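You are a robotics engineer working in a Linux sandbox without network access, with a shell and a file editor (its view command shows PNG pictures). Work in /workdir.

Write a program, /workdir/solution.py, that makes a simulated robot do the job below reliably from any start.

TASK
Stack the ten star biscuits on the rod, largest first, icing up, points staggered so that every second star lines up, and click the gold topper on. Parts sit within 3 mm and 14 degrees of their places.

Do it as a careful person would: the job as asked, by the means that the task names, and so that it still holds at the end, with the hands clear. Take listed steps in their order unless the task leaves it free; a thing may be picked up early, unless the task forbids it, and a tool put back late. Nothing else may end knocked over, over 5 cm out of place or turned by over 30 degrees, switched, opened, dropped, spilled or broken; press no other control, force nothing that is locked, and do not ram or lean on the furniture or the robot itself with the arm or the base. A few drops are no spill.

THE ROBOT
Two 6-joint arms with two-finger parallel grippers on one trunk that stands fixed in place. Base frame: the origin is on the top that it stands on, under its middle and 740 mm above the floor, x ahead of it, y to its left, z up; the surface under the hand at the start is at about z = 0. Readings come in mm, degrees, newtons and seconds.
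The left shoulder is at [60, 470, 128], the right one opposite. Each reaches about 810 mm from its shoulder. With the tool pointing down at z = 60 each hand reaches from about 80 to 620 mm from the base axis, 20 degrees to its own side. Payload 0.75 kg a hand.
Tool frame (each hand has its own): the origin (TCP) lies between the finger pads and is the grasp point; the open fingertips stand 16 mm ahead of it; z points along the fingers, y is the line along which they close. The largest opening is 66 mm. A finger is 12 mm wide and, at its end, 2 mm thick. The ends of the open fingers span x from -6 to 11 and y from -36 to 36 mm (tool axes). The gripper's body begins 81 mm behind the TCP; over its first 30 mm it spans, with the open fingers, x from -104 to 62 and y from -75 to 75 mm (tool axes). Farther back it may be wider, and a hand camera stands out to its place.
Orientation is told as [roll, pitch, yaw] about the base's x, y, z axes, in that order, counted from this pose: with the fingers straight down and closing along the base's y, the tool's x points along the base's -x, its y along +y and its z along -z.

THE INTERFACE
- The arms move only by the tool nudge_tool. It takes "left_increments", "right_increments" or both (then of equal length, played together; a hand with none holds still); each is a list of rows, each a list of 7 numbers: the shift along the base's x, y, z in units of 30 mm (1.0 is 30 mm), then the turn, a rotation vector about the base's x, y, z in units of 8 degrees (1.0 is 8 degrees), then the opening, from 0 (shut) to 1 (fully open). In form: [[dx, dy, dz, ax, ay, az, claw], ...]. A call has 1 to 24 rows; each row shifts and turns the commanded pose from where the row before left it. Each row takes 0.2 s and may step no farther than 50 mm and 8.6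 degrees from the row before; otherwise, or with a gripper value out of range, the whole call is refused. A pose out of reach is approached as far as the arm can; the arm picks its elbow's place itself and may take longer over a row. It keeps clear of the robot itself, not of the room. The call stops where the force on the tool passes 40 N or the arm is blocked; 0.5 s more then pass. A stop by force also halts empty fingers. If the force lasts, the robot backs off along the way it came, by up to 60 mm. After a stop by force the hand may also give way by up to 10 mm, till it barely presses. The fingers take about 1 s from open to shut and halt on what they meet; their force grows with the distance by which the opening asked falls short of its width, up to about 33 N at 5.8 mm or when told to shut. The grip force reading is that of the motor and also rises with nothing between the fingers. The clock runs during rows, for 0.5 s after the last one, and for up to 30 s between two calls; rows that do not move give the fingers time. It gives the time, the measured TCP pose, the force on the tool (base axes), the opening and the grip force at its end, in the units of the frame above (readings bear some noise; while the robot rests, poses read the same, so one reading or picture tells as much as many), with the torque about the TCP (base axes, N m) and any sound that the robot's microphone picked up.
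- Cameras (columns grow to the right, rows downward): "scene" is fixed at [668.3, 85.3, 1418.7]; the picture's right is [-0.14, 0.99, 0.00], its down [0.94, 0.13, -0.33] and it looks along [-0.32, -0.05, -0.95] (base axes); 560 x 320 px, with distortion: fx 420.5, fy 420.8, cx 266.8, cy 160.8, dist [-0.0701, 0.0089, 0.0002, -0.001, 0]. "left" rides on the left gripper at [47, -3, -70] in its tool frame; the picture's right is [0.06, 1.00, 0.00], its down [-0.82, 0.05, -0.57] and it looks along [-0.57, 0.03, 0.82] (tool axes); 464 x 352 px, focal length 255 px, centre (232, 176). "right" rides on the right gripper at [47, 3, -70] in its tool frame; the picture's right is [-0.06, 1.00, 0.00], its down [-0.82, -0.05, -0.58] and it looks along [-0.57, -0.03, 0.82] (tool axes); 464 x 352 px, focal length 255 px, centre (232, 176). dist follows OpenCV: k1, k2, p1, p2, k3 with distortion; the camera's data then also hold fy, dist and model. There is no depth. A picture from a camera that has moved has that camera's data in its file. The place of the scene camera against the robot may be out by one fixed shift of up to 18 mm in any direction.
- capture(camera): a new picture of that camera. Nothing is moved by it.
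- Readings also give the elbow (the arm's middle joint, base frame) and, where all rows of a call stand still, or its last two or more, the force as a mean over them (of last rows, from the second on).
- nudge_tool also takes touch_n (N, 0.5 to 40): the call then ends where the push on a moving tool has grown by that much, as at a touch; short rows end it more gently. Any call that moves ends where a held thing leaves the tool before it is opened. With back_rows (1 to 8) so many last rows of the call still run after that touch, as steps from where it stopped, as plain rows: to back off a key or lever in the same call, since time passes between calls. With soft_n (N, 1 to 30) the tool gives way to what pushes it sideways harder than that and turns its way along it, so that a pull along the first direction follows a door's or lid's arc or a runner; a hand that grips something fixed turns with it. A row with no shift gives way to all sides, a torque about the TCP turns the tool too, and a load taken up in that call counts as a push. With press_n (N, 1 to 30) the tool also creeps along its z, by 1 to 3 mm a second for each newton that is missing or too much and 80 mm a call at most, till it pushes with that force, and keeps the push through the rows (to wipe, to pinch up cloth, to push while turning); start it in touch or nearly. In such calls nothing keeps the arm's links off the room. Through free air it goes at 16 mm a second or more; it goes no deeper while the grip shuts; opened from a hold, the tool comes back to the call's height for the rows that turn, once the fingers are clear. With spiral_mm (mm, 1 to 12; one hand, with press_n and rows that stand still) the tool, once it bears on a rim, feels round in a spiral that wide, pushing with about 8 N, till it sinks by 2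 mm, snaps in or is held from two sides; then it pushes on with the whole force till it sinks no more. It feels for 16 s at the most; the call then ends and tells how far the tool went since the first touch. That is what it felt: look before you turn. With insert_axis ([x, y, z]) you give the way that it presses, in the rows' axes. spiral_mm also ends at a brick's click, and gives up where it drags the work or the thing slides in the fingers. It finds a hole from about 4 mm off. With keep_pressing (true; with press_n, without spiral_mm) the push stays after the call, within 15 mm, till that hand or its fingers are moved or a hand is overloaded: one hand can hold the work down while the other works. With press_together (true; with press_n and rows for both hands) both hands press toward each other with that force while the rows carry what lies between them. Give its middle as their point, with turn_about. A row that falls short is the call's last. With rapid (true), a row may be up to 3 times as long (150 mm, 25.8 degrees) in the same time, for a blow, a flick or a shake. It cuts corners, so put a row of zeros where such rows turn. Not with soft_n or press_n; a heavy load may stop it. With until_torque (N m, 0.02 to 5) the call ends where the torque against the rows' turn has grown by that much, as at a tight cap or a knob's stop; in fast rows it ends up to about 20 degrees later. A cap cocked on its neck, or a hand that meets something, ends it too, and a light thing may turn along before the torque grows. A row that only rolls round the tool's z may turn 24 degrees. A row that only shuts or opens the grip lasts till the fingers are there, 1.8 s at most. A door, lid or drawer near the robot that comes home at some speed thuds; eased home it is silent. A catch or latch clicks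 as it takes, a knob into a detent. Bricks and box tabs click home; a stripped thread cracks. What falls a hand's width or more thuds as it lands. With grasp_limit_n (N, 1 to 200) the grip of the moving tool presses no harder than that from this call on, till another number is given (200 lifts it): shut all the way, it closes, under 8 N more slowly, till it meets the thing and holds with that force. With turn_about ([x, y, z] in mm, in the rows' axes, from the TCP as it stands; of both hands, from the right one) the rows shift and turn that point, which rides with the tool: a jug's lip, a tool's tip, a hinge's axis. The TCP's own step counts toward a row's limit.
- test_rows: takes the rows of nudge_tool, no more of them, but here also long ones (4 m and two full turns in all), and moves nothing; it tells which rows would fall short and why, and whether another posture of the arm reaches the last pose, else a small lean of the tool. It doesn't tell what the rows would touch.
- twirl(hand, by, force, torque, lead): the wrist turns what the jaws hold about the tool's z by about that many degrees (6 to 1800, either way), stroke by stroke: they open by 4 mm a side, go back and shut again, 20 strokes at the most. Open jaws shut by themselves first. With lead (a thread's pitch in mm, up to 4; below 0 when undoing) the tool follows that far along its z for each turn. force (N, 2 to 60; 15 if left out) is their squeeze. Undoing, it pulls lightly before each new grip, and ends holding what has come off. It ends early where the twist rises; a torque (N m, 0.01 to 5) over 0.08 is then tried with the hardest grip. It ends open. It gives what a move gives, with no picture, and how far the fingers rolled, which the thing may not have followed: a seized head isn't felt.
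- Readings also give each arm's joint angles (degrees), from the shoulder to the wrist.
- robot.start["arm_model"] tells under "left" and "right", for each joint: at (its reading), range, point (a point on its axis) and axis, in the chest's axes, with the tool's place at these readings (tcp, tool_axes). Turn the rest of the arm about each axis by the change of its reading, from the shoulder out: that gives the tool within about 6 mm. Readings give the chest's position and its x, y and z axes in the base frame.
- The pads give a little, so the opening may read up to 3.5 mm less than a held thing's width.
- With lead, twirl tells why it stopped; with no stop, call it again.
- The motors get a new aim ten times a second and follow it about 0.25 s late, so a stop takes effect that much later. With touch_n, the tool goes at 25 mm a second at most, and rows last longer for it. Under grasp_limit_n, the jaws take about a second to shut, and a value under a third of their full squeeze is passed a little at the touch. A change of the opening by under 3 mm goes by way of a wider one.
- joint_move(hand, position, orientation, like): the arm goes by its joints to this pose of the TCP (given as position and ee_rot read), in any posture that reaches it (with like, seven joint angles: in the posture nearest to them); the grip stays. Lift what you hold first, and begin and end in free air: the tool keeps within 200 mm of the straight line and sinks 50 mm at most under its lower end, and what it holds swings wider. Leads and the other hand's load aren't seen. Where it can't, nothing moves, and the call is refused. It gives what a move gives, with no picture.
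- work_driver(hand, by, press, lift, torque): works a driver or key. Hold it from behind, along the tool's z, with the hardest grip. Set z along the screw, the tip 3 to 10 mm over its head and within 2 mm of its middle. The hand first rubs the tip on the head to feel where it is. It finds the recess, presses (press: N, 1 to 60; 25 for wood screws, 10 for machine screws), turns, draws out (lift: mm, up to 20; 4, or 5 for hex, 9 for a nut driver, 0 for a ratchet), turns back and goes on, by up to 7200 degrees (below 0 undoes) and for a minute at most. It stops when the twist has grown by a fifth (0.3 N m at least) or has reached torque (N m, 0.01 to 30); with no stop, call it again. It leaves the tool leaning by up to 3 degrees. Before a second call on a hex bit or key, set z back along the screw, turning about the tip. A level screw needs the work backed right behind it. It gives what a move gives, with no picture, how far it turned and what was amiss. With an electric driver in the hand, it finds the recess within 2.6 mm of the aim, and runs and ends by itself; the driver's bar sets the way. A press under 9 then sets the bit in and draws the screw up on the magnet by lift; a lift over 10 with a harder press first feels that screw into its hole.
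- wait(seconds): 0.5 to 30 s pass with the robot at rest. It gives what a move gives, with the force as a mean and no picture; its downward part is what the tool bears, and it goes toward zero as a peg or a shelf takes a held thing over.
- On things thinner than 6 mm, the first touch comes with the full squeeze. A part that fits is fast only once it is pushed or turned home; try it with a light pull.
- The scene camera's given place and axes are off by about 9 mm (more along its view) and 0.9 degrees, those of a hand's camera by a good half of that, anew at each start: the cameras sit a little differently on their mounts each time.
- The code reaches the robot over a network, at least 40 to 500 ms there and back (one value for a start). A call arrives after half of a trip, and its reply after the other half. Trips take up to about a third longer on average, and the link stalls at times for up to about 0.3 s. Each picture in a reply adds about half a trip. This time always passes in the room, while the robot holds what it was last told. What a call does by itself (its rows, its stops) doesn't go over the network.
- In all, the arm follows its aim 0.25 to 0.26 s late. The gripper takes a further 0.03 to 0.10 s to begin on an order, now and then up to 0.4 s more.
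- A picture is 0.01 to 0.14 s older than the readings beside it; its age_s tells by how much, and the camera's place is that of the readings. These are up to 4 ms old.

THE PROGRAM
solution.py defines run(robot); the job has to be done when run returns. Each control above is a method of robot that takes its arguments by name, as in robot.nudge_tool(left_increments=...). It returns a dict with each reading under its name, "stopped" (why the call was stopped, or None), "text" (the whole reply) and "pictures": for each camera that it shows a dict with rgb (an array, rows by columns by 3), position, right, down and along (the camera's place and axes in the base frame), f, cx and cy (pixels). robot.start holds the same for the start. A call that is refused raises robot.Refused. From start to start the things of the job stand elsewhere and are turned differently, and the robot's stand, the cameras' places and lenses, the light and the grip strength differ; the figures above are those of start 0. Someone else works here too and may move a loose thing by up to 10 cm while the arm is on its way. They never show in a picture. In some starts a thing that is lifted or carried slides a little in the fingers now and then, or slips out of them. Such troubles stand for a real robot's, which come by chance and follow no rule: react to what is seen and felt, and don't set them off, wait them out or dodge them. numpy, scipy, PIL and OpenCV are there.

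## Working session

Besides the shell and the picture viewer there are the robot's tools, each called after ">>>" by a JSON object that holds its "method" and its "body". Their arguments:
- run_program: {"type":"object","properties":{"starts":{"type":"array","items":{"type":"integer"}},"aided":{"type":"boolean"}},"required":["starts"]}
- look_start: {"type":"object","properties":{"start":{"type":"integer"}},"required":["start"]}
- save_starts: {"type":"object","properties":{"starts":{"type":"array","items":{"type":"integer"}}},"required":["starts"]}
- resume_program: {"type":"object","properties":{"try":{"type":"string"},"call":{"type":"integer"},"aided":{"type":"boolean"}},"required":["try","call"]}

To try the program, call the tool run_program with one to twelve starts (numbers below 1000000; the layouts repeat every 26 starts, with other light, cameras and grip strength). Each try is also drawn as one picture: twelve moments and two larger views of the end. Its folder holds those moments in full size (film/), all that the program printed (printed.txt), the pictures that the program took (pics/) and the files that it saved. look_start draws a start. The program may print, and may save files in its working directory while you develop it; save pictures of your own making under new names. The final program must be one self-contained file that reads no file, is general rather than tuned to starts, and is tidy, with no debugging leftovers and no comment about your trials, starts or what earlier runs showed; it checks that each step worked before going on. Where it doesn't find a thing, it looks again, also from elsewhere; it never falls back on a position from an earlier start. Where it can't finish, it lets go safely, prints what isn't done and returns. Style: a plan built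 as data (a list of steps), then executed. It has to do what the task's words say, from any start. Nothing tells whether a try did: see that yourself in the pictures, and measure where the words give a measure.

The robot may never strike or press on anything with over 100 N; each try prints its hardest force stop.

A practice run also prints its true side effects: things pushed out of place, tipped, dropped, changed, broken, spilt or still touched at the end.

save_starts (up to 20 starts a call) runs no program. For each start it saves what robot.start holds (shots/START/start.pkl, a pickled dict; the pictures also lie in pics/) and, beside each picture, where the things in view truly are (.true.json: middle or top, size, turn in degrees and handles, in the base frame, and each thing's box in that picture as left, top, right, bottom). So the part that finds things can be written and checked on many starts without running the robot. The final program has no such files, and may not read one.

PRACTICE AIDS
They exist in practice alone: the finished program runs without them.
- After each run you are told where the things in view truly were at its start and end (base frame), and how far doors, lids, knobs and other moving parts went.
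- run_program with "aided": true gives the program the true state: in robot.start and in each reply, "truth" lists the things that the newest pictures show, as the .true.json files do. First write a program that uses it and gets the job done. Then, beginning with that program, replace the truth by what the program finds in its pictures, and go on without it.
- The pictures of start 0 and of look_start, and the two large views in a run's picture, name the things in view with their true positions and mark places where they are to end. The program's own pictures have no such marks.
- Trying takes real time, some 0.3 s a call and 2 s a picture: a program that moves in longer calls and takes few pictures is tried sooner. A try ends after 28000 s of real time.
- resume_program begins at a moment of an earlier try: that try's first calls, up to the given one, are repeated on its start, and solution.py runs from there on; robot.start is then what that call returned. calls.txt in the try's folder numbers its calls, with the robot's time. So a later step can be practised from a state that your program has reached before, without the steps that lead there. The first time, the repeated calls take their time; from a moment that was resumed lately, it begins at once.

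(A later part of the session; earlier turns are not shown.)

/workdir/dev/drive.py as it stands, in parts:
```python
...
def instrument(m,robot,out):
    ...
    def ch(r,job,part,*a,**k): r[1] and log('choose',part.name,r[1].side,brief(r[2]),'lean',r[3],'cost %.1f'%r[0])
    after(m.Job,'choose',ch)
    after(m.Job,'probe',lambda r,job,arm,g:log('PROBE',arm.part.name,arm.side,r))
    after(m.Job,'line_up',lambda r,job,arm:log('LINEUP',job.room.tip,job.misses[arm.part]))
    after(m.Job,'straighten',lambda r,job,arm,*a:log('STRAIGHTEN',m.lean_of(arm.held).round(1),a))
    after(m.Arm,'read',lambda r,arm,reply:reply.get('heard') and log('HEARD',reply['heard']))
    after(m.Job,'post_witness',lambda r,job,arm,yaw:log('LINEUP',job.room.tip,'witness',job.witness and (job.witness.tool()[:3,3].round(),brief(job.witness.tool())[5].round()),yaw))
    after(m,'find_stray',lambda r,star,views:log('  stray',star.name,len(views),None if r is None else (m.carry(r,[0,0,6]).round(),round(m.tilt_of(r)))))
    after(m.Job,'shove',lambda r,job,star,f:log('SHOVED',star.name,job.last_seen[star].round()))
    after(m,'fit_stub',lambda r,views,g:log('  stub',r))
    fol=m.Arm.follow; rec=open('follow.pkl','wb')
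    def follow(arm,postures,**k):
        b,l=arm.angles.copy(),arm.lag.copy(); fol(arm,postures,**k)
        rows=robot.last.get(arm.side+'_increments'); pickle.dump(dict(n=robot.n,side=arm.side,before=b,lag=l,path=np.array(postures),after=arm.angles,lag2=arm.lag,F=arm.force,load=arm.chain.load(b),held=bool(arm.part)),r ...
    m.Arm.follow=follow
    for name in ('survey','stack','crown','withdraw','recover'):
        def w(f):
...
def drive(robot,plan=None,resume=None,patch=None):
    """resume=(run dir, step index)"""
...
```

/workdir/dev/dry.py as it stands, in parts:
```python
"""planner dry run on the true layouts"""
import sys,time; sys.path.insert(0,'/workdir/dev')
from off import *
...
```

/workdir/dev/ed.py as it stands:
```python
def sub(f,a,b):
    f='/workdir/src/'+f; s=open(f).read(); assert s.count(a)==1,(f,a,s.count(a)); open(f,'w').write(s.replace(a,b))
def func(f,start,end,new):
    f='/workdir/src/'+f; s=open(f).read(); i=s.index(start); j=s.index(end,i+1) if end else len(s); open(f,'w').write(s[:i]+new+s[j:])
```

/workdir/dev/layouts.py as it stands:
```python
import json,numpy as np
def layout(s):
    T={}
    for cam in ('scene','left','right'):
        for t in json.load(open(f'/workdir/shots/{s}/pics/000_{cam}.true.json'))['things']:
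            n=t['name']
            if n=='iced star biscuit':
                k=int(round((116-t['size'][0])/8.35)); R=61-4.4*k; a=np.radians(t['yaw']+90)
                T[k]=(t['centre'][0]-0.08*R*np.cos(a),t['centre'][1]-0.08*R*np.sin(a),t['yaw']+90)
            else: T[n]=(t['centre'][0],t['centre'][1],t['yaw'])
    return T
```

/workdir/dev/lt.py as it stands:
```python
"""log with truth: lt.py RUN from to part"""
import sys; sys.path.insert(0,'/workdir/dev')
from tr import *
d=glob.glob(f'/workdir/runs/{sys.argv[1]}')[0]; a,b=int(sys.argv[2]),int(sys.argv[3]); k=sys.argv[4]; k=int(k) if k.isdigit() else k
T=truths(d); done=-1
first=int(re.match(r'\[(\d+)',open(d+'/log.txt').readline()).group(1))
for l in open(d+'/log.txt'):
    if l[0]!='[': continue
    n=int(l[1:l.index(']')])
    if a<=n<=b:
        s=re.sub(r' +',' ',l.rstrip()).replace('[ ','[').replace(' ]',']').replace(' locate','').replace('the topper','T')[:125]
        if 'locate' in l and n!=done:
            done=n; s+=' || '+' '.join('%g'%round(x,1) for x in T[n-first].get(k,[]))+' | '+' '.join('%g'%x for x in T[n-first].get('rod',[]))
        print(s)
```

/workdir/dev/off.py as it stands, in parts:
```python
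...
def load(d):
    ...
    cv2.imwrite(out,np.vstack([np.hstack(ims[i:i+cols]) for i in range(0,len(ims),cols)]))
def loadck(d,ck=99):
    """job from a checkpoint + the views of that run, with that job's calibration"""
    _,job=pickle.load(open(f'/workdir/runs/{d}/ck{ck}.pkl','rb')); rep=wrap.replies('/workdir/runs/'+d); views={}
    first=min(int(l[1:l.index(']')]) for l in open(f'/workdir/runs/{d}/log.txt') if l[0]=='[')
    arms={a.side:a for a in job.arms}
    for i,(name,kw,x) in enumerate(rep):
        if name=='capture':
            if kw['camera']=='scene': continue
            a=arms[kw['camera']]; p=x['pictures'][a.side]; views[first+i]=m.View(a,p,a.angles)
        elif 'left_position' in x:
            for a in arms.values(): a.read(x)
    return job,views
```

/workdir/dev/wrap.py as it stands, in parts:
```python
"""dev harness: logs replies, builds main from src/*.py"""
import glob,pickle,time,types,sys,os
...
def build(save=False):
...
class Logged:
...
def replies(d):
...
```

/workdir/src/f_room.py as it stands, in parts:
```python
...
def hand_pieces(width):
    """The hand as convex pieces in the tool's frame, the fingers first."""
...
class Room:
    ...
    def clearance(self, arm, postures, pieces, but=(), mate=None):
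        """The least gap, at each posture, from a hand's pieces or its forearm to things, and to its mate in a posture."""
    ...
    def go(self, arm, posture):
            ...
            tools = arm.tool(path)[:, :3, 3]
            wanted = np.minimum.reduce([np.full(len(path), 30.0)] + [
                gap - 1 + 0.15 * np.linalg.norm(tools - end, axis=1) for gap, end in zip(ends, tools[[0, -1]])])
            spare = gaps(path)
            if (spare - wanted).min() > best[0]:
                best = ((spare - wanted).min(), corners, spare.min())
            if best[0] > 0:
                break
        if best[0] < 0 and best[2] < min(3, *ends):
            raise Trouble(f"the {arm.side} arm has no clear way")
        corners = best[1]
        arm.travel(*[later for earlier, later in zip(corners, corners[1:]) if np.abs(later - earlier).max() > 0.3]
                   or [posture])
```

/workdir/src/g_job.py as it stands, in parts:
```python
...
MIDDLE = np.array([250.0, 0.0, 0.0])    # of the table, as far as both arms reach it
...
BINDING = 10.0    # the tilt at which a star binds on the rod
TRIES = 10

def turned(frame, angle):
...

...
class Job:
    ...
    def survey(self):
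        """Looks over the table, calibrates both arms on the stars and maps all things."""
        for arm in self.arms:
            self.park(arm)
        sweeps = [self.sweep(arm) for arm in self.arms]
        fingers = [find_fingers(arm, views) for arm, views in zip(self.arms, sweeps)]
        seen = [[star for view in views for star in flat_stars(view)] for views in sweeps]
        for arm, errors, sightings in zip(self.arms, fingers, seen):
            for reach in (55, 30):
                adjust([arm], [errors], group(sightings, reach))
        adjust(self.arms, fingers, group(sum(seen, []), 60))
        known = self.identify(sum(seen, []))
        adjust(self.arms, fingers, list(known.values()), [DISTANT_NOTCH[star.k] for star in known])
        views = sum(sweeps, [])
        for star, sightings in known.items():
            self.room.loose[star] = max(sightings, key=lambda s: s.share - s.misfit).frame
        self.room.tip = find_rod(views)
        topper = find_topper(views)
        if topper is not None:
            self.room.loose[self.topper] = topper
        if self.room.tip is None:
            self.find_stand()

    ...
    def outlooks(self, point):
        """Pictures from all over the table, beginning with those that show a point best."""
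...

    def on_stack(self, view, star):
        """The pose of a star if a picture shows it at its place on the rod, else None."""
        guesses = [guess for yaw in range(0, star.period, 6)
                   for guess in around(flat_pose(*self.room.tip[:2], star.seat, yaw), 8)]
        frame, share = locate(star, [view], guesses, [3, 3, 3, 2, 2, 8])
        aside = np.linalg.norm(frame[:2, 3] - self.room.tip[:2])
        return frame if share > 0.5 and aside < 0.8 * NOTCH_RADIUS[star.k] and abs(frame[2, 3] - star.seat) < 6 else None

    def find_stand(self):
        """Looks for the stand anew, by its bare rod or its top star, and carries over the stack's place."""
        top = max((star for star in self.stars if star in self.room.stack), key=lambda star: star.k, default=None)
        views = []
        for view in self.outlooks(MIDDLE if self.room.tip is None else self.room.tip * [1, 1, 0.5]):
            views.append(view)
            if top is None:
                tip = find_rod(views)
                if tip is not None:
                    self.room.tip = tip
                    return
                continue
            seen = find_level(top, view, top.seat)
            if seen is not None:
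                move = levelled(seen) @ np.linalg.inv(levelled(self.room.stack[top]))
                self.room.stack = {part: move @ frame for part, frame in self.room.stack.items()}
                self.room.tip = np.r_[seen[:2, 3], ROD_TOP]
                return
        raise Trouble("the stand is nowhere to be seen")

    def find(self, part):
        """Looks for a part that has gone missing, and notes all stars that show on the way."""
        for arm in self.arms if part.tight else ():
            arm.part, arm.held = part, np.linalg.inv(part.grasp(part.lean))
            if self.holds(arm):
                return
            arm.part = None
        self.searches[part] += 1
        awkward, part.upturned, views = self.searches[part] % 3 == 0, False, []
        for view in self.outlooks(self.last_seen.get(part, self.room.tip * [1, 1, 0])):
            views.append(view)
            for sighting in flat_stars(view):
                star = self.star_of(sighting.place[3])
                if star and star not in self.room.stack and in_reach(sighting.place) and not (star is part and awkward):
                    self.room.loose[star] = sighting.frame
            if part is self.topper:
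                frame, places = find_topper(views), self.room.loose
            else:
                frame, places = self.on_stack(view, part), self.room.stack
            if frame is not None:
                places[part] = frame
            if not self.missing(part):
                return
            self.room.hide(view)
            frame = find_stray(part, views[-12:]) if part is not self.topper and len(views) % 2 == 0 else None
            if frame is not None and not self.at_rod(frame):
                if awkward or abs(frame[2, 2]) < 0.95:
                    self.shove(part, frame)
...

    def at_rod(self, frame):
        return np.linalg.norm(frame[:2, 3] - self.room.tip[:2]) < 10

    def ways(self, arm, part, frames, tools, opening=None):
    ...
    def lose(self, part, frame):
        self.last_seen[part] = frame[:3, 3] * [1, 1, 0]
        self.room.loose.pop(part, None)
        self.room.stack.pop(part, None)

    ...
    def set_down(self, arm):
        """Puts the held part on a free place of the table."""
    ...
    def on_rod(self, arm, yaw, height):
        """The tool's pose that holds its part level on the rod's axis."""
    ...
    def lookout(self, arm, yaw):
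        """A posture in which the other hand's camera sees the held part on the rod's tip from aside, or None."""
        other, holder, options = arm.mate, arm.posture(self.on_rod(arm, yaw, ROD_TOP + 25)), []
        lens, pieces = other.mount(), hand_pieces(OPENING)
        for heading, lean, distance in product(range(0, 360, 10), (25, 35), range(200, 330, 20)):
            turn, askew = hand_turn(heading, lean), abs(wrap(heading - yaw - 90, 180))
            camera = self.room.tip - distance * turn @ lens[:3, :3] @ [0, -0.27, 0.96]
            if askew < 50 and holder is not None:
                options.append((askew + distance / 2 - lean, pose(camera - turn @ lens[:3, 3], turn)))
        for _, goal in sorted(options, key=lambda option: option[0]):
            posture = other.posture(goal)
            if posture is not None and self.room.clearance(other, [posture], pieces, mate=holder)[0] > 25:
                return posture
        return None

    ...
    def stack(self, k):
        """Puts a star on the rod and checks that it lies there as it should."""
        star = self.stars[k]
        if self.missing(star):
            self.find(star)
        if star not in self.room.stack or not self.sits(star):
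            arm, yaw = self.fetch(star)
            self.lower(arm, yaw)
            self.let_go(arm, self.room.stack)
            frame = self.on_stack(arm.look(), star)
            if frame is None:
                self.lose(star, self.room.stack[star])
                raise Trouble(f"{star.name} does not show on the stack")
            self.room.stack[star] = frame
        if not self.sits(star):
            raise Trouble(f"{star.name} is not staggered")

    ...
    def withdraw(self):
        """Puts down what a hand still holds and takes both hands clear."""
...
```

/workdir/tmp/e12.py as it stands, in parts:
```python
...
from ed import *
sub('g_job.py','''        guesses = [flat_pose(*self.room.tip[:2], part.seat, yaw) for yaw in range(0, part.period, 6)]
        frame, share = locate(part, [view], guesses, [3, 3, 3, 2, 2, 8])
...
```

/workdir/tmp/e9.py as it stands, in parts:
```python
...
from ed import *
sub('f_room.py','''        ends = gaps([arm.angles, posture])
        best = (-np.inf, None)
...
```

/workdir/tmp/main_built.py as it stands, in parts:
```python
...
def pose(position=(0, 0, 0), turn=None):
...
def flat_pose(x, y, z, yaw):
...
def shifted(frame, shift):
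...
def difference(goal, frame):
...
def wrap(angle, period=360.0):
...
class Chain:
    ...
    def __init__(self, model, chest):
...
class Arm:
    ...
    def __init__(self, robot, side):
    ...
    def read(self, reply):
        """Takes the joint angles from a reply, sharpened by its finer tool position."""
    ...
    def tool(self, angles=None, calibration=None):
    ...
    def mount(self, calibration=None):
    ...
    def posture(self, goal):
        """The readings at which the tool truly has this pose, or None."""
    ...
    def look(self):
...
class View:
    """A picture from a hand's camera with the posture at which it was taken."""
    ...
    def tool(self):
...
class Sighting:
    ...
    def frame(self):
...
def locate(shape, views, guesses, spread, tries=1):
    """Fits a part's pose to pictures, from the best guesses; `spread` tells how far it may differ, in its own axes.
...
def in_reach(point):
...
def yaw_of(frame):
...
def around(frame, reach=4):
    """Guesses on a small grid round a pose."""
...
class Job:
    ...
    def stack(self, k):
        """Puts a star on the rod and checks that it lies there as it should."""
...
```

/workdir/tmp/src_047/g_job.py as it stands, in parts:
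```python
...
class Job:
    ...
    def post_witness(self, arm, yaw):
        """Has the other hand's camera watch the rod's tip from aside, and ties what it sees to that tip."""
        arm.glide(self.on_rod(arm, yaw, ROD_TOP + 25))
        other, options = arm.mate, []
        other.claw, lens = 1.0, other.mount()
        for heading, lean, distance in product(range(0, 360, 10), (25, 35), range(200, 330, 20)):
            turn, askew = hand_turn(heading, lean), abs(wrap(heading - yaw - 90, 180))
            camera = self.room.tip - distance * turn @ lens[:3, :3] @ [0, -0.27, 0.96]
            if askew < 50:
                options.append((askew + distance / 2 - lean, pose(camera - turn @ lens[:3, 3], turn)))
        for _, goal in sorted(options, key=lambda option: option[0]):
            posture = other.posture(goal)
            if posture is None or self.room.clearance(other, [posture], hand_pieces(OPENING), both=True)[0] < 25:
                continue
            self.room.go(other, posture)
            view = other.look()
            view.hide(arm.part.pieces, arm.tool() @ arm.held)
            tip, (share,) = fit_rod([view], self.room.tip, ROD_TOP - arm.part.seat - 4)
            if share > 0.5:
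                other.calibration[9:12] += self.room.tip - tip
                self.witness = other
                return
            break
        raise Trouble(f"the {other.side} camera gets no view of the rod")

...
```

```bash
cd /workdir && cat > tmp/e13.py <<'EOF'
import sys; sys.path.insert(0,'/workdir/dev')
from ed import *
sub('f_room.py','best[2] < min(3, *ends):','best[2] < min(3, ends.min() - 2):')
sub('g_job.py','''        for arm in self.arms:
            if arm.part:
                self.set_down(arm)
''','''        for arm in sorted(self.arms, key=lambda arm: arm is not self.witness):
            if arm.part:
                self.set_down(arm)
''')
sub('g_job.py','''        other, holder, options = arm.mate, arm.posture(self.on_rod(arm, yaw, ROD_TOP + 25)), []
        lens, pieces = other.mount(), hand_pieces(OPENING)
''','''        other, options = arm.mate, []
        holders = [arm.posture(self.on_rod(arm, yaw, ROD_TOP + 10) @ pose([0, 0, -back])) for back in (10, 45)]
        holders, lens, pieces = [posture for posture in holders if posture is not None], other.mount(), hand_pieces(OPENING)
''')
sub('g_job.py','if askew < 50 and holder is not None:','if askew < 50 and holders:')
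sub('g_job.py','''            if posture is not None and self.room.clearance(other, [posture], pieces, mate=holder)[0] > 25:
''','''            if posture is not None and all(self.room.clearance(other, [posture], pieces, mate=holder)[0] > gap
                                           for holder, gap in zip(holders, (25, 10))):
''')
EOF
python tmp/e13.py; cat > tmp/g5.py <<'EOF'
import sys; sys.path.insert(0,'/workdir/dev')
from off import *
from main import *
job,views=loadck('053_start16')
for a in job.arms:
    def tr(*p,a=a): print(a.side,[a.tool(x)[:3,3].round() for x in p]); a.angles=p[-1]
    a.travel=tr
job.withdraw()
for ck in (8,9,12):
  _,job=pickle.load(open(f'/workdir/runs/053_start13/ck{ck}.pkl','rb'))
  print({p.name:f[:2,3].round().tolist() for p,f in job.room.loose.items()})
EOF
python tmp/g5.py; (python dev/dry.py 0 1 2 3 4 5 6 7 8 9 10 11 12 > tmp/d1.txt 2>&1 &  python dev/dry.py 13 14 15 16 17 18 19 20 21 22 23 24 25 > tmp/d2.txt 2>&1; wait); cat tmp/d1.txt tmp/d2.txt | cut -c1-150
```

```text
right [array([ 149., -206.,  253.]), array([ 180., -470.,  252.]), array([ 320., -471.,  252.])]
left [array([323., 469., 253.])]
{'star 8': [419.0, -280.0], 'star 7': [600.0, -95.0], 'star 10': [418.0, 22.0], 'star 9': [228.0, 296.0], 'the topper': [378.0, 355.0]}
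{'star 8': [419.0, -280.0], 'star 7': [600.0, -95.0], 'star 10': [292.0, -49.0], 'star 9': [228.0, 296.0], 'the topper': [378.0, 355.0]}
{'star 10': [292.0, -49.0], 'the topper': [378.0, 355.0]}
0 r27(cost 5) r30 l30(4s) r24 l24 r18 r18 r18 l18 r18 l16
1 r27(cost 4) r30 l30 r30 l30 r24 l18 r12 l18 l18 l24(6s)
2 r27(cost 4) r30(gap 4)(7s) l30 l24 l30(4s) l30 l18 r18 r18 l18 l8(5s)
3 r27(cost 4) l30 l24 r30 l18 r18 l18 r18 r18 r18 r8(4s)
4 r27(cost 4)(4s) r30 l24 r30 l24(gap 2) r12 l18 r12 l18 l18 r8(4s)
5 r27(gap 5)(cost 5) r30 l30 r24 l30 r18 l18 r18 l18 r18 r0
6 r27(gap -4) l30 l30 l30 l30 r18 r18 r24(6s) l12 r24(gap 8) l8
7 r27 r42 l30 r30 l24 l18 l18 r24 l18 r24 l24(5s)
8 r27(cost 4) r30 l30 r24 l30 r24 r18 r12 l30 r24 r8
9 r27(gap 4) l30 l24 r24 l30 r18 r18 r18 l18 l30 l8(4s)
10 r27(cost 4) r30 l30 r24 l30 r30 r18 r18 l18 r18 r8
11 r27 l30 l30 r30 l24 r18 l18 l18(5s) l18 r18 l8
12 r27(gap -5)(cost 5) r30 l30 r24 l36 r12 l18 l18 l18 r18 l8
13 r27(cost 5) r30 l30 r24 r30 r18(4s) r24 r18 l18 r18 l16
14 r27(cost 4) r30 l30 l30 l30(5s) r18 l24 r18 l18 l36 l8
15 r27 l30(4s) l24 r30 l36(gap 7) r18 l18 r18 l18 l18 l8
16 r27(cost 4) r30(4s) l30 r24 l30 r12 l18 r18 r18 r18 l16
17 r27(cost 4) l30(4s) l30 r24 r24 r18 l24 r18 r18 r18 l16(9s)
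18 r27(cost 4) r30 l30 r24 l36(gap 5) r18 l18 r12 l18 r18 r0
19 r27 l24 l30 l30 l30 l18 l18 r24(gap 6) l18 r18 l8
20 r27(cost 5) r30 l30 r24 l30 r12 r30 r18 l18 r18 r8
21 star 9 unknown
22 r27(gap -4)(cost 4) r30(5s) l30 r24 l30 r18 l18 r18 l18 r12 l8(5s)
23 r27(cost 5) r30 l36 r24 l30 r18 r24 r18 l24 r18 l24
24 r27(cost 4) r30 l30 r24 l30 l24 r18 l18 l18 r18 l8
25 r27(gap 2) l30 l24 l30 l18(gap 0)(5s) l18 l18 r12 r18 r18 l8(5s)
```

```bash
cd /workdir && cat > tmp/e14.py <<'EOF'
import sys; sys.path.insert(0,'/workdir/dev')
from ed import *
sub('g_job.py','''                if star and star not in self.room.stack and in_reach(sighting.place) and not (star is part and awkward):
                    self.room.loose[star] = sighting.frame
''','''                on_table = in_reach(sighting.place) and self.from_rod(sighting.frame) > BASE_RADIUS
                if star and on_table and star not in self.room.stack and not (star is part and awkward):
                    self.room.loose[star] = sighting.frame
''')
sub('g_job.py','''    def at_rod(self, frame):
        return np.linalg.norm(frame[:2, 3] - self.room.tip[:2]) < 10
''','''    def from_rod(self, frame):
        return np.linalg.norm(frame[:2, 3] - self.room.tip[:2])

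    def at_rod(self, frame):
        return self.from_rod(frame) < 10
''')
sub('g_job.py','''        aside = np.linalg.norm(frame[:2, 3] - self.room.tip[:2])
        return frame if share > 0.5 and aside < 0.8 * NOTCH_RADIUS[star.k] and abs(frame[2, 3] - star.seat) < 6 else None
''','''        threaded = self.from_rod(frame) < 0.8 * NOTCH_RADIUS[star.k]
        return frame if share > 0.5 and threaded and abs(frame[2, 3] - star.seat) < 6 else None
''')
sub('g_job.py','TRIES = 10','TRIES = 14')
EOF
python tmp/e14.py; for r in 045_start12 045_start13 048_start6; do echo $r; grep -n '=== step\|TROUBLE' runs/$r/log.txt | head -6 | cut -c1-120; done; python dev/lt.py 045_start12 122 134 1 | grep '||' | cut -d'|' -f3- | head -4; python dev/lt.py 045_start13 70 84 0 | grep '||' | cut -d'|' -f3- | head -4
```

```text
045_start12
1:[0] === step 0 survey []
4:[52] === step 1 stack [0]
58:[108] === step 2 stack [1]
72:[123] TROUBLE the right arm was stopped: stopped in row 10 (right hand): the held thing left the tool; the commanded 
123:[239] TROUBLE star 2 is nowhere to be seen
172:[353] TROUBLE star 2 is nowhere to be seen
045_start13
1:[0] === step 0 survey []
4:[52] === step 1 stack [0]
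22:[71] TROUBLE the right arm was stopped: stopped in row 12 (right hand): the held thing left the tool; the commanded p
77:[206] TROUBLE star 1 is nowhere to be seen
128:[338] TROUBLE star 1 is nowhere to be seen
179:[470] TROUBLE star 1 is nowhere to be seen
048_start6
1:[0] === step 0 survey []
4:[52] === step 1 stack [0]
26:[78] TROUBLE the right arm was stopped: stopped in row 20 (right hand): the held thing left the tool; the commanded p
79:[202] TROUBLE star 1 is nowhere to be seen
130:[324] TROUBLE star 1 is nowhere to be seen
181:[446] TROUBLE star 1 is nowhere to be seen
 192.4 145.9 51 191 0 | 196 -41 77 -96 0
 130.3 145.9 48 239 90 | 196 -41 77 -96 0
 130.3 145.9 48 239 90 | 196 -41 77 -96 0
 130.3 145.9 48 239 90 | 196 -41 77 -96 0
 332.6 -13.8 22 97 19 | 247 1 77 -76 0
 332.6 -13.8 22 97 19 | 247 1 77 -76 0
 332.6 -13.8 22 97 19 | 247 1 77 -76 0
```

```bash
cd /workdir && cat > solution.py <<'EOF'
import sys,os; sys.path.insert(0,'/workdir/dev'); import drive, wrap
import pickle,numpy as np
CASES=[('045_start12',2,123),('045_start13',1,71),('048_start6',1,78)]
def run(robot):
    p=robot.start['right_position']
    d,step,n=min(CASES,key=lambda c:np.abs(np.subtract(wrap.replies('/workdir/runs/'+c[0])[c[2]][2]['right_position'],p)).sum())
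    print(d)
    def plan(m):
        job=m.JOB
        for a in job.arms: a.read(robot.start); a.lag=np.zeros(6)
        star=job.stars[step-1]; job.room.loose.pop(star); job.last_seen[star]=job.arms[1].tool()[:3,3]*[1,1,0]
        job.robot.n=n
        return [p[1:] for p in m.PLAN[:step+2]]
    drive.drive(robot,plan,(d,step))
EOF
sed -n 123p runs/045_start12/calls.txt | cut -c1-100; python - <<'EOF'
import sys; sys.path.insert(0,'/workdir/dev'); import wrap
for d,n in (('045_start12',123),('045_start13',71),('048_start6',78)): print(wrap.replies('/workdir/runs/'+d)[n][2]['stopped'])
EOF
```

```text
123 214.9 s nudge_tool
stopped in row 10 (right hand): the held thing left the tool; the commanded pose is now the measured one
stopped in row 12 (right hand): the held thing left the tool; the commanded pose is now the measured one
stopped in row 20 (right hand): the held thing left the tool; the commanded pose is now the measured one
```

>>> {"method": "resume_program", "body": {"try": "045_start13", "call": 71, "aided": true}}

```text
start 13: the program ran to its end; ended at 555 s after 202 calls; force stops 0; side effects: none; picture: runs/054_start13/film.png
truly, at the start (base frame, mm): biscuit tree stand middle [238.0, -64.0, 77.0], turned -73.0 degrees; iced star biscuit middle [275.0, -454.0, 6.0], turned -82.0 degrees; iced star biscuit middle [294.0, 147.0, 6.0], turned -38.0 degrees; iced star biscuit middle [513.0, 254.0, 6.0], turned 142.0 degrees; iced star biscuit middle [395.0, -173.0, 6.0], turned -74.0 degrees; iced star biscuit middle [430.0, 106.0, 6.0], turned -90.0 degrees; iced star biscuit middle [132.0, -249.0, 6.0], turned -155.0 degrees; iced star biscuit middle [603.0, -101.0, 6.0], turned -142.0 degrees; iced star biscuit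 middle [420.0, -285.0, 6.0], turned -175.0 degrees; iced star biscuit middle [229.0, 292.0, 6.0], turned 162.0 degrees; iced star biscuit middle [421.0, 21.0, 6.0], turned -44.0 degrees; star topper middle [380.0, 354.0, 23.0], turned 101.0 degrees
truly, at the end (base frame, mm): biscuit tree stand middle [238.0, -64.0, 77.0], turned -73.0 degrees; iced star biscuit middle [233.0, -63.0, 28.0], turned 88.0 degrees; iced star biscuit middle [305.0, 211.0, 6.0], turned -38.0 degrees; iced star biscuit middle [513.0, 254.0, 6.0], turned 142.0 degrees; iced star biscuit middle [395.0, -173.0, 6.0], turned -74.0 degrees; iced star biscuit middle [430.0, 106.0, 6.0], turned -90.0 degrees; iced star biscuit middle [132.0, -249.0, 6.0], turned -155.0 degrees; iced star biscuit middle [603.0, -101.0, 6.0], turned -142.0 degrees; iced star biscuit middle [420.0, -285.0, 6.0], turned -175.0 degrees; iced star biscuit middle [229.0, 292.0, 6.0], turned 162.0 degrees; iced star biscuit middle [421.0, 21.0, 6.0], turned -44.0 degrees; star topper middle [380.0, 354.0, 23.0], turned 101.0 degrees
045_start13
115 star 2 is not where it was
137 star 2 is not in the hand as it was
161 star 2 is not in the hand as it was
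173 star 2 is not where it was
184 star 2 is not where it was
194 star 2 is not where it was
204 star 2 is not where it was
213 star 2 is not where it was
224 star 2 is not where it was
234 star 2 is not where it was
244 star 2 is not where it was
253 star 2 is not where it was
263 star 2 is not where it was
273 star 2 is not where it was
gave up at stack [1] Trouble('star 2 is not where it was')
```

```bash
cd /workdir && python dev/lt.py 054_start13 71 84 0 | cut -c1-170 | grep -v 'centre\|plunge\|glide' | head -8; echo; python dev/lt.py 054_start13 110 186 1 | cut -c1-180 | grep -v 'centre\|glide' | head -50
```

```text
[71] === step 1 stack [0]
[72] grip 0.0 -> 0.1 23.0
[73] grip 0.0 -> 64.1 26.8
[74] star 1 [299. -16.7 154.1 -4.3 4.2 102.6] 1.00 in hand [13.8 -0.8 -28.3 2.7 4.2 -2.5] w 64.1 || 300.9 -17.5 162 174 6 | 238 -64 77 -73 0
[76] star 1 [280.5 7. 166.5 -1.4 0.9 134.8] 1.00 in hand [13.7 -0.8 -28.3 2.6 4.3 -2.6] w 64.1 || 281.3 5.2 174 207 2 | 238 -64 77 -73 0
[78] star 1 [165.2 -101.2 187.7 -0.3 -0.1 135.2] 1.00 in hand [13.6 -0.8 -28.4 2.6 4.5 -2.5] w 64.1 || 166.3 -102.8 195 207 0 | 238 -64 77 -73 0
[78] rod [236.2 -61.5 151.91] share [1. 1.]
[80] star 1 [233.8 -64.3 170. 1.9 -1.6 135.] 1.00 in hand [13.6 -0.8 -28.4 2.6 4.7 -2.5] w 64.1 || 234.3 -65.8 177 207 3 | 238 -64 77 -73 0

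[112] star 1 [235.8 -62.3 20.7 -0.1 0. 55.4] 0.97 in hand [17.7 -6.3 -96. -1.4 24.2 -79.8] w 66.4 || 291.2 143.4 6 52 0 | 238 -64 77 -73 0
[112] === step 2 stack [1]
[112] choose star 2 right [288.96 144.53 0. 0. 0. 51.71] lean 30 cost 1.4
[115] star 2 [293.6 146. 0.6 0. -0.1 47.8] 0.00 in hand [20.9 4.1 -45.5 3.3 2. -4.2] w 66.4 || 299.2 191.4 6 52 0 | 238 -64 77 -73 0
[115] TROUBLE star 2 is not where it was
[120] star 2 [242.3 -45.2 34.2 -0.2 2.5 53.8] 1.00 in hand [200. -213.2 -164. -2.1 -5.8 128.8] w 65.9 || 302.2 207.4 6 52 0 | 238 -64 77 -73 0
[120] choose star 2 left [242.33 -45.24 34.18 -0.24 2.52 -90.19] lean 30 cost 5.7
[122] star 2 [235.8 -54.6 29.7 0.1 0.2 -88.9] 0.97 in hand [19.5 -4.1 -79.7 2. 5.9 1.1] w 65.9 || 302.2 207.4 6 52 0 | 238 -64 77 -73 0
[124] star 2 [235.3 -55.6 26.7 -0. 0.1 -88.8] 0.96 in hand [13. -0.9 -47.7 -0.6 7.4 0.4] w 65.9 || 302.2 207.4 6 52 0 | 238 -64 77 -73 0
[125] plunge -4.5 err [-2.2 0.1 5.4 0.4 -0.5 -0.6] F [-1.6 6.1 2.6]
[126] star 2 [235.2 -55.7 26.1 -0.1 0. -88.7] 0.94 in hand [15.5 -0.2 -38.2 -0.4 6.4 0.6] w 65.9 || 302.2 207.4 6 52 0 | 238 -64 77 -73 0
[131] plunge 3.0 err [-0. 0.5 -2.9 0.2 -0.4 -0.4] F [-1.4 4.7 3.7]
[133] plunge 0.0 err [3.2 0.5 6.1 0.2 -0.8 -0.1] F [-0.1 1.5 9.5]
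[134] grip 0.0 -> 0.0 25.9
[137] star 2 [237.9 -54.8 173.5 1.5 -0.8 -89.1] 0.10 in hand [7.8 2.3 -26.5 0.6 7.6 -0.2] w 0.0 || 302.2 207.4 6 52 0 | 238 -64 77 -73 0
[137] star 2 [234.5 -39.7 166.8 29.3 0.2 -91.2] 0.16 in hand [-8. -0.8 -31.5 0.2 35.5 -2.6] w 0.0
[137] TROUBLE star 2 is not in the hand as it was
[138] grip 0.0 -> 0.0 25.5
[139] grip 66.0 -> 65.8 0.2
[142] star 2 [222.7 -82.4 46.3 0.4 -0.4 40.7] 0.97 in hand [255.1 -54.5 -244.3 -0.7 -5. -24.2] w 66.4 || 302.2 207.4 6 52 0 | 238 -64 77 -73 0
[144] star 2 [228.1 -69.6 34. 0. 0. 0.] 0.00 in hand [-152.9 159.2 -177.7 -1. -1.3 -45.6] w 66.4 || 302.2 207.4 6 52 0 | 238 -64 77 -73 0
[144] stray star 2 2 None
[147] star 2 [228.1 -43.1 38.2 -1.5 -0.3 40.4] 0.98 in hand [365.1 -8. -251.1 -1.6 -5.2 105.1] w 65.8 || 302.2 207.4 6 52 0 | 238 -64 77 -73 0
[147] choose star 2 left [228.11 -43.14 38.15 -1.53 -0.33 -31.54] lean 30 cost 2.2
[149] star 2 [230.6 -58. 28.9 -0.1 0.2 -31.5] 0.97 in hand [23.9 -13.6 -70. -0.7 6.2 0.2] w 65.8 || 302.2 207.4 6 52 0 | 238 -64 77 -73 0
[151] star 2 [231.1 -59.5 27.1 -0.2 0.2 -31.6] 0.96 in hand [11.9 0.5 -46.9 0.8 6.7 -0.2] w 65.8 || 302.2 207.4 6 52 0 | 238 -64 77 -73 0
[152] plunge -4.5 err [0.9 -0.7 6.9 -0.7 -0.3 0.2] F [-1. 8.9 1.3]
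[153] star 2 [231. -59.6 26.4 -0.1 0.2 -31.5] 0.96 in hand [12.3 0.8 -39.3 0.6 6.4 -0.2] w 65.8 || 302.2 207.4 6 52 0 | 238 -64 77 -73 0
[154] plunge 3.0 err [1.3 -0.3 -0.8 -0.3 -0.1 0.2] F [-0.3 -2.3 5.1]
[155] plunge 3.0 err [1.4 -0.4 -2.5 -0.2 -0.1 0.2] F [-0.4 -1.3 5.1]
[157] plunge 0.0 err [1.7 -0.7 5.8 0.2 -0.4 -0.9] F [-2.6 6.5 11.6]
[158] grip 0.0 -> 0.1 24.2
[161] star 2 [233.6 -63.2 174.8 0.2 1.7 -30.6] 0.13 in hand [13.6 1.6 -29.2 -0.3 7.8 1.5] w 0.1 || 302.2 207.4 6 52 0 | 238 -64 77 -73 0
[161] star 2 [241.2 -64.4 163.3 17.1 22.2 -32.6] 0.22 in hand [19.4 4.7 -41.3 3. 34.2 -0.4] w 0.1
[161] TROUBLE star 2 is not in the hand as it was
[162] grip 0.0 -> 0.1 23.9
[163] grip 66.0 -> 66.3 0.1
[166] star 2 [222.7 -81.3 45.7 0.5 -0.5 34.4] 0.97 in hand [256.5 -53.2 -246.5 -0.6 -5. -30.3] w 66.4 || 302.2 207.4 6 52 0 | 238 -64 77 -73 0
[168] star 2 [228.1 -69.6 34. 0. 0. 0.] 0.00 in hand [-154.6 159.9 -177.2 -1.2 -1.1 -45.6] w 66.4 || 302.2 207.4 6 52 0 | 238 -64 77 -73 0
[168] stray star 2 2 None
[171] star 2 [228. -42.5 38.3 -1.2 -0.3 34.3] 0.98 in hand [365.3 -7.5 -250.9 -1.7 -4.8 98.9] w 66.3 || 302.2 207.4 6 52 0 | 238 -64 77 -73 0
[171] choose star 2 left [228.05 -42.46 38.27 -1.17 -0.27 -109.75] lean 30 cost 4.8
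[173] star 2 [234.5 -44.2 34.7 -1. -1.8 -107.7] 0.33 in hand [12.6 9.9 -63.4 3. 5.2 2.2] w 66.3 || 302.2 207.4 6 52 0 | 238 -64 77 -73 0
[173] TROUBLE star 2 is not where it was
[178] star 2 [222.7 -81.9 46.4 0.5 -0.4 34.3] 0.97 in hand [255.2 -52.3 -246.8 -0.4 -5. -30.7] w 66.4 || 302.2 207.4 6 52 0 | 238 -64 77 -73 0
[181] star 2 [228.5 -43.2 37.7 -1.3 -0.6 34.5] 0.95 in hand [366.5 -8.6 -250.3 -1.3 -5.1 99.] w 66.3 || 302.2 207.4 6 52 0 | 238 -64 77 -73 0
[181] choose star 2 right [228.5 -43.2 37.67 -1.29 -0.55 34.51] lean 30 cost 5.5
[184] star 2 [227.7 -47.3 37.8 -1.4 -1. 35.7] 0.05 in hand [12. 1.8 -70.2 0.7 5.5 1.5] w 66.4 || 302.2 207.4 6 52 0 | 238 -64 77 -73 0
[184] TROUBLE star 2 is not where it was
```

```bash
cd /workdir && cat > tmp/o1.py <<'EOF'
import sys; sys.path.insert(0,'/workdir/dev')
from off import *
from main import *
import glob
def fit(job,view,star,reach=8):
    guesses=[g for yaw in range(0,72,6) for g in around(flat_pose(*job.room.tip[:2],star.seat,yaw),reach)]
    return locate(star,[view],guesses,[3,3,3,2,2,8])
for d in sys.argv[1:]:
    _,views=loadck(d)
    for ck in sorted(int(f.split('ck')[-1][:-4]) for f in glob.glob(f'runs/{d}/ck*.pkl')):
        n,job=pickle.load(open(f'runs/{d}/ck{ck}.pkl','rb'))
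        ks=[s.k for s in job.room.stack if s is not job.topper]
        if not ks or n not in views or ck==99 or job.topper in job.room.stack: continue
        k=max(ks); v=views[n]; out=f'{d[4:]} k={k}'
        for j in (k-1,k,k+1):
            if 0<=j<10:
                st=job.stars[j]; st.__init__(j); f,s=fit(job,v,st)
                out+=' | %+d s%.2f r%4.1f z%5.1f y%4.0f'%(j-k,s,job.from_rod(f),f[2,3]-st.seat,wrap(yaw_of(f)-yaw_of(job.room.stack[job.stars[k]]),72))
            else: out+=' | '+' '*27
        print(out)
EOF
python tmp/o1.py 053_start9 053_start12 053_start17
```

```text
start9 k=0 |                             | +0 s0.92 r 6.1 z -1.3 y  -0 | +1 s0.08 r 1.4 z  1.8 y -16
start9 k=1 | -1 s0.87 r 5.3 z  1.4 y   0 | +0 s0.87 r 4.4 z -1.9 y  -0 | +1 s0.22 r18.3 z  2.6 y  11
start9 k=2 | -1 s0.85 r 9.2 z  0.5 y   0 | +0 s0.85 r 0.4 z -1.4 y   0 | +1 s0.85 r 9.3 z -3.3 y  -0
start9 k=3 | -1 s0.85 r 5.9 z -1.1 y   0 | +0 s0.85 r 4.9 z -1.8 y   0 | +1 s0.18 r21.4 z  8.3 y  18
start9 k=4 | -1 s0.88 r12.6 z -0.0 y   0 | +0 s0.88 r 0.6 z -1.0 y   0 | +1 s0.88 r13.1 z -2.1 y   0
start9 k=5 | -1 s0.85 r 6.8 z -5.0 y   0 | +0 s0.85 r 4.3 z -1.6 y   0 | +1 s0.22 r15.9 z  4.2 y  13
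start9 k=6 | -1 s0.87 r 8.5 z -6.6 y  -0 | +0 s0.87 r 4.2 z -1.1 y  -0 | +1 s0.13 r11.2 z  2.7 y  19
start9 k=7 | -1 s0.42 r 3.4 z -2.4 y  34 | +0 s0.88 r 4.8 z -1.1 y   0 | +1 s0.48 r16.9 z  4.8 y   3
start9 k=8 | -1 s0.30 r13.7 z  3.7 y  31 | +0 s0.27 r 8.8 z -0.9 y  28 | +1 s0.82 r18.5 z 10.5 y  -0
start9 k=9 | -1 s0.70 r24.2 z-11.5 y  -0 | +0 s0.72 r 2.4 z -0.2 y   0 |                            
start12 k=0 |                             | +0 s0.96 r 4.4 z -1.0 y  -0 | +1 s0.21 r15.8 z -0.6 y  11
start12 k=1 | -1 s0.87 r 9.7 z  1.9 y   0 | +0 s0.87 r 1.3 z -0.8 y   0 | +1 s0.30 r19.0 z  5.7 y  -8
start12 k=2 | -1 s0.87 r 9.3 z  1.9 y   0 | +0 s0.87 r 1.6 z -0.5 y   0 | +1 s0.30 r19.1 z  6.0 y  -7
start12 k=3 | -1 s0.85 r10.6 z -1.4 y   0 | +0 s0.85 r 1.8 z -0.8 y   0 | +1 s0.85 r11.9 z -0.6 y   0
start12 k=4 | -1 s0.88 r11.7 z  0.2 y  -0 | +0 s0.88 r 1.3 z -0.4 y   0 | +1 s0.27 r15.8 z  2.2 y   6
start12 k=5 | -1 s0.83 r11.1 z -4.8 y  -0 | +0 s0.83 r 1.6 z -0.7 y  -0 | +1 s0.83 r13.6 z  3.3 y  -0
start12 k=6 | -1 s0.83 r11.1 z -3.5 y   0 | +0 s0.85 r 1.3 z  0.1 y   0 | +1 s0.85 r14.3 z  4.9 y  -0
start12 k=7 | -1 s0.82 r13.1 z -7.5 y  -0 | +0 s0.83 r 0.8 z -0.2 y   0 | +1 s0.83 r15.6 z  8.2 y   0
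start12 k=8 | -1 s0.42 r 1.7 z  1.7 y -36 | +0 s0.83 r 1.9 z  1.0 y   0 | +1 s0.30 r13.5 z  1.6 y  33
start12 k=9 | -1 s0.70 r20.9 z-17.7 y  -0 | +0 s0.72 r 2.4 z  0.6 y   0 |                            
start17 k=0 |                             | +0 s0.97 r 5.8 z -1.7 y  -0 | +1 s0.18 r11.5 z -3.4 y   6
start17 k=1 | -1 s0.47 r 2.1 z  1.0 y -35 | +0 s0.85 r 1.0 z  1.2 y   0 | +1 s0.85 r 9.7 z -2.2 y   0
start17 k=2 | -1 s0.85 r10.1 z  4.2 y  -0 | +0 s0.85 r 0.5 z  1.6 y   0 | +1 s0.85 r11.2 z -1.0 y  -0
start17 k=3 | -1 s0.85 r12.9 z -1.1 y  -0 | +0 s0.83 r 6.0 z -1.4 y   0 | +1 s0.85 r 8.9 z -1.9 y  -0
start17 k=4 | -1 s0.83 r11.8 z -2.8 y  -0 | +0 s0.83 r 6.8 z -1.8 y  -0 | +1 s0.83 r13.5 z -1.2 y   0
start17 k=5 | -1 s0.88 r13.9 z -4.7 y  -0 | +0 s0.88 r 6.3 z -1.1 y   0 | +1 s0.88 r10.3 z  2.1 y  -0
start17 k=6 | -1 s0.88 r14.4 z -2.3 y  -0 | +0 s0.88 r 0.3 z  1.3 y   0 | +1 s0.87 r15.6 z  5.3 y  -0
start17 k=7 | -1 s0.35 r 4.7 z -1.3 y -32 | +0 s0.53 r11.5 z  6.3 y -36 | +1 s0.87 r12.9 z  7.3 y   0
start17 k=8 | -1 s0.47 r 2.4 z  4.0 y  36 | +0 s0.83 r 0.7 z  2.0 y   0 | +1 s0.30 r12.8 z  4.5 y -22
start17 k=9 | -1 s0.32 r11.7 z  4.2 y  36 | +0 s0.83 r 1.1 z  2.1 y   0 |                            
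```

```bash
cd /workdir && cat > tmp/e15.py <<'EOF'
import sys; sys.path.insert(0,'/workdir/dev')
from ed import *
func('g_job.py','    def on_stack(','    def find_stand(','''    def on_stack(self, view, star, left):
        """The pose of a star that was left on the rod at some frame, if a picture shows it at its seat, else None."""
        seat = flat_pose(*left[:2, 3], star.seat, yaw_of(left))
        guesses = [turned(guess, angle) for guess in around(seat) for angle in range(-12, 13, 6)]
        frame, share = locate(star, [view], guesses, [3, 3, 3, 2, 2, 8], 2)
        change = difference(frame, seat)
        return frame if share > 0.5 and np.linalg.norm(change[:3]) < 8 and abs(change[5]) < 22 else None

''')
sub('g_job.py','''        for view in self.outlooks(self.last_seen.get(part, self.room.tip * [1, 1, 0])):
''','''        left = self.last_seen.get(part, pose(MIDDLE))
        for view in self.outlooks(left[:3, 3] * [1, 1, 0]):
''')
sub('g_job.py','''                frame, places = self.on_stack(view, part), self.room.stack
''','''                frame, places = self.on_stack(view, part, left) if self.from_rod(left) < 15 else None, self.room.stack
''')
sub('g_job.py','self.last_seen[part] = frame[:3, 3] * [1, 1, 0]','self.last_seen[part] = frame')
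sub('g_job.py','frame = self.on_stack(arm.look(), star)','frame = self.on_stack(arm.look(), star, self.room.stack[star])')
EOF
python tmp/e15.py; sed -i 's/job.last_seen\[star\].round()/job.last_seen[star][:3,3].round()/' dev/drive.py; sed -n '/def find(self/,/# -------- planning/p' src/g_job.py
cat > tmp/o2.py <<'EOF'
import sys; sys.path.insert(0,'/workdir/dev')
from off import *
from main import *
import glob
rng=np.random.default_rng(0); tp=fn=fp=tn=0
for d in sys.argv[1:]:
    _,views=loadck(d)
    for ck in sorted(int(f.split('ck')[-1][:-4]) for f in glob.glob(f'runs/{d}/ck*.pkl')):
        n,job=pickle.load(open(f'runs/{d}/ck{ck}.pkl','rb'))
        ks=[s.k for s in job.room.stack if s is not job.topper]
        if not ks or n not in views or ck==99 or job.topper in job.room.stack: continue
        k=max(ks); v=views[n]
        for s in job.stars: s.__init__(s.k)
        true=job.room.stack[job.stars[k]]
        left=shifted(turned(true,rng.normal()*3),[*rng.normal(size=2)*2,0])
        f=job.on_stack(v,job.stars[k],left)
        if f is None or np.abs(difference(f,true)).max()>1.5: fn+=1; print('FN',d,k,None if f is None else difference(f,true),difference(left,true))
        else: tp+=1
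        if k<9:
            f=job.on_stack(v,job.stars[k+1],turned(left,36))
            if f is None: tn+=1
            else: fp+=1; print('FP',d,k)
print(tp,fn,tn,fp)
EOF
(python tmp/o2.py 053_start9 053_start12 053_start17 053_start11 & python tmp/o2.py 053_start13 053_start15 053_start16 048_start0; wait)
```

```text
Shell command timed out.
Tool interaction exceeded 880.0 seconds.
```

```bash

```

```text
(no output)
```

```bash
cd /workdir; ps aux --sort=-%mem | head -5 | cut -c1-160; free -m; grep -n 'def on_stack' -A8 src/g_job.py; ls tmp/o2.py
```

```text
USER       PID %CPU %MEM    VSZ   RSS TTY      STAT START   TIME COMMAND
root         1  0.5  0.3  68992 12272 ?        S<Ll Dec21   4:23 /process_api --firecracker-init --addr 0.0.0.0:2024 --max-ws-buffer-size 32768 --block-local-co
agent    12982  0.0  0.1   7112  4236 ?        R    08:27   0:00 ps aux --sort=-%mem
agent    12969  0.0  0.1   5392  4212 ?        Ss   08:27   0:00 bash /dev/fd/3
               total        used        free      shared  buff/cache   available
Mem:            3987         267        3817          13          52        3719
Swap:              0           0           0
162:    def on_stack(self, view, star, left):
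163-        """The pose of a star that was left on the rod at some frame, if a picture shows it at its seat, else None."""
164-        seat = flat_pose(*left[:2, 3], star.seat, yaw_of(left))
165-        guesses = [turned(guess, angle) for guess in around(seat) for angle in range(-12, 13, 6)]
166-        frame, share = locate(star, [view], guesses, [3, 3, 3, 2, 2, 8], 2)
167-        change = difference(frame, seat)
168-        return frame if share > 0.5 and np.linalg.norm(change[:3]) < 8 and abs(change[5]) < 22 else None
169-
170-    def find_stand(self):
tmp/o2.py
```

```bash
cd /workdir && python - <<'EOF'
s=open('dev/off.py').read()
s=s.replace("rep=wrap.replies('/workdir/runs/'+d); views={}","rep=wrap.replies('/workdir/runs/'+d); views=Lazy()")
s=s.replace("views[first+i]=m.View(a,p,a.angles)","views.raw[first+i]=(a,p,a.angles,a.width)")
s=s.replace("def loadck(","""class Lazy:
    def __init__(s): s.raw={}; s.done={}
    def __contains__(s,n): return n in s.raw
    def __iter__(s): return iter(s.raw)
    def __getitem__(s,n):
        if n not in s.done:
            a,p,q,w=s.raw[n]; v=s.done[n]=m.View(a,p,q); v.width=w
        return s.done[n]
def loadck(""")
open('dev/off.py','w').write(s)
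EOF
timeout 500 python tmp/o2.py 053_start9 053_start12 053_start17 053_start11 053_start13 053_start15 053_start16 048_start0
```

```text
FN 053_start9 0 [-1.43 -3.8   0.01 -0.   -0.   -0.  ] [-0.26  1.28  0.   -0.    0.    0.38]
FN 053_start9 1 [-1.43 -3.8   0.   -0.   -0.   -0.  ] [-1.07  0.72  0.   -0.    0.    0.31]
FN 053_start9 3 [-1.49 -3.92  0.14 -0.07  0.08  0.06] [-1.25  0.08  0.    0.02 -0.   -3.8 ]
FN 053_start9 5 [-1.43 -3.8   0.01 -0.   -0.   -0.  ] [-1.09 -0.63  0.    0.02  0.01 -2.2 ]
FN 053_start9 6 [-1.43 -3.8   0.01 -0.   -0.   -0.  ] [ 2.09 -0.26  0.   -0.   -0.    1.23]
FN 053_start9 7 [-1.43 -3.8   0.01 -0.   -0.   -0.  ] [-1.33  0.7   0.   -0.02 -0.01  4.1 ]
FN 053_start17 0 None [-2.34  3.48  0.    0.01 -0.01 -1.31]
FN 053_start17 3 [ 6.14  0.29 -0.    0.    0.    0.  ] [ 0.1   1.37  0.    0.04 -0.   -6.61]
FN 053_start17 4 None [-1.24  3.64  0.   -0.01  0.01  3.01]
FN 053_start17 5 None [-1.32  1.87  0.    0.03 -0.   -3.96]
FN 053_start17 7 None [-0.76 -2.18  0.    0.02  0.01 -1.9 ]
FN 053_start11 0 [ 1.06 -1.57  0.01 -0.01 -0.01 -0.01] [ 3.15 -0.87  0.    0.   -0.   -0.86]
FN 053_start11 3 [ 1.07 -1.56  0.02 -0.01 -0.06 -0.03] [ 1.01  1.98  0.    0.    0.01 -4.2 ]
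FN 053_start11 5 [ 1.06 -1.51 -0.05  0.07 -0.01  0.01] [-1.43  1.24  0.   -0.01  0.01 -3.84]
FN 053_start11 9 [ 1.06 -1.56  0.01 -0.01  0.01 -0.  ] [1.69 2.33 0.   0.   0.   2.18]
FN 053_start13 0 [ 2.76  0.06  0.01  0.    0.02 -0.  ] [ 1.69  0.15  0.   -0.01  0.    2.36]
FN 053_start13 1 [ 2.78  0.08  0.01 -0.    0.    0.  ] [-0.27 -1.54  0.    0.01 -0.   -4.28]
FN 053_start13 3 [ 2.78  0.08  0.   -0.    0.    0.  ] [-2.09  0.54  0.    0.01  0.   -3.09]
FN 053_start13 4 [ 2.78  0.09  0.01 -0.    0.    0.02] [ 2.64 -0.03  0.   -0.01  0.    1.08]
FN 053_start13 6 [ 2.84  0.01 -0.04 -0.27 -0.13 -0.14] [ 2.46  0.68  0.    0.03  0.05 -7.1 ]
FN 053_start13 7 [ 2.78  0.08  0.01 -0.    0.    0.  ] [ 0.74  0.77  0.   -0.01 -0.01  1.27]
FN 053_start13 9 [ 2.75  0.03  0.08 -0.03  0.03  0.01] [-1.61  2.16  0.   -0.    0.   -0.33]
FN 053_start15 0 [-0.69 -2.4  -0.23  0.09 -0.17  0.17] [ 0.17 -1.7   0.   -0.   -0.   -0.87]
FN 053_start15 3 [-0.93 -2.34 -0.01 -0.02 -0.03 -0.01] [ 1.03 -0.6   0.    0.03 -0.03 -7.19]
FN 053_start15 5 [-0.95 -2.31 -0.04  0.05  0.1   0.02] [ 0.17 -2.97  0.    0.   -0.   -0.15]
FN 053_start15 6 [-1.12  3.8   6.87  1.02 -0.43  3.01] [ 1.83  2.13  0.   -0.05  0.02  4.94]
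FN 053_start15 7 [-0.95 -2.33 -0.    0.01  0.03  0.01] [ 1.83  0.74  0.   -0.   -0.    0.14]
FN 053_start16 0 [ 4.33  0.68 -0.    0.02 -0.01 -0.02] [-2.09  1.23  0.    0.   -0.   -0.61]
FN 053_start16 1 [ 4.32  0.66 -0.   -0.   -0.   -0.  ] [-0.87  1.04  0.   -0.   -0.   -0.6 ]
FN 053_start16 3 None [-3.89 -2.62  0.   -0.    0.   -1.42]
FN 053_start16 5 [ 4.52  0.06  1.13 -0.05 -0.45  0.2 ] [-2.57 -1.17  0.    0.01 -0.02  4.93]
FN 053_start16 7 None [-3.21  1.46  0.   -0.02  0.02 -1.84]
FN 053_start16 9 [ 4.33  0.64  0.03 -0.01 -0.04 -0.02] [-0.94  2.76  0.   -0.05  0.02 -3.88]
FN 048_start0 0 [ 4.44  0.78 -0.    0.    0.   -0.  ] [ 4.62 -1.57  0.   -0.   -0.    0.41]
FN 048_start0 1 [4.41 0.76 0.04 0.02 0.03 0.01] [-0.39  1.13  0.   -0.01  0.    1.74]
FN 048_start0 3 [ 4.44  0.78 -0.   -0.    0.   -0.  ] [-0.15 -4.03  0.   -0.09  0.01  9.2 ]
FN 048_start0 5 [4.38 0.76 0.14 0.1  0.02 0.02] [ 2.   -0.3   0.   -0.04 -0.01  4.08]
FN 048_start0 6 [ 4.42  0.69  0.11 -0.04 -0.03 -0.02] [-2.01 -1.4   0.    0.01  0.   -1.42]
FN 048_start0 7 [ 4.43  0.77  0.01 -0.    0.01  0.  ] [ 2.41  3.18  0.    0.06  0.01 -4.42]
FN 048_start0 9 None [-6.21 -2.28  0.    0.01 -0.01 -2.89]
40 40 72 0
```

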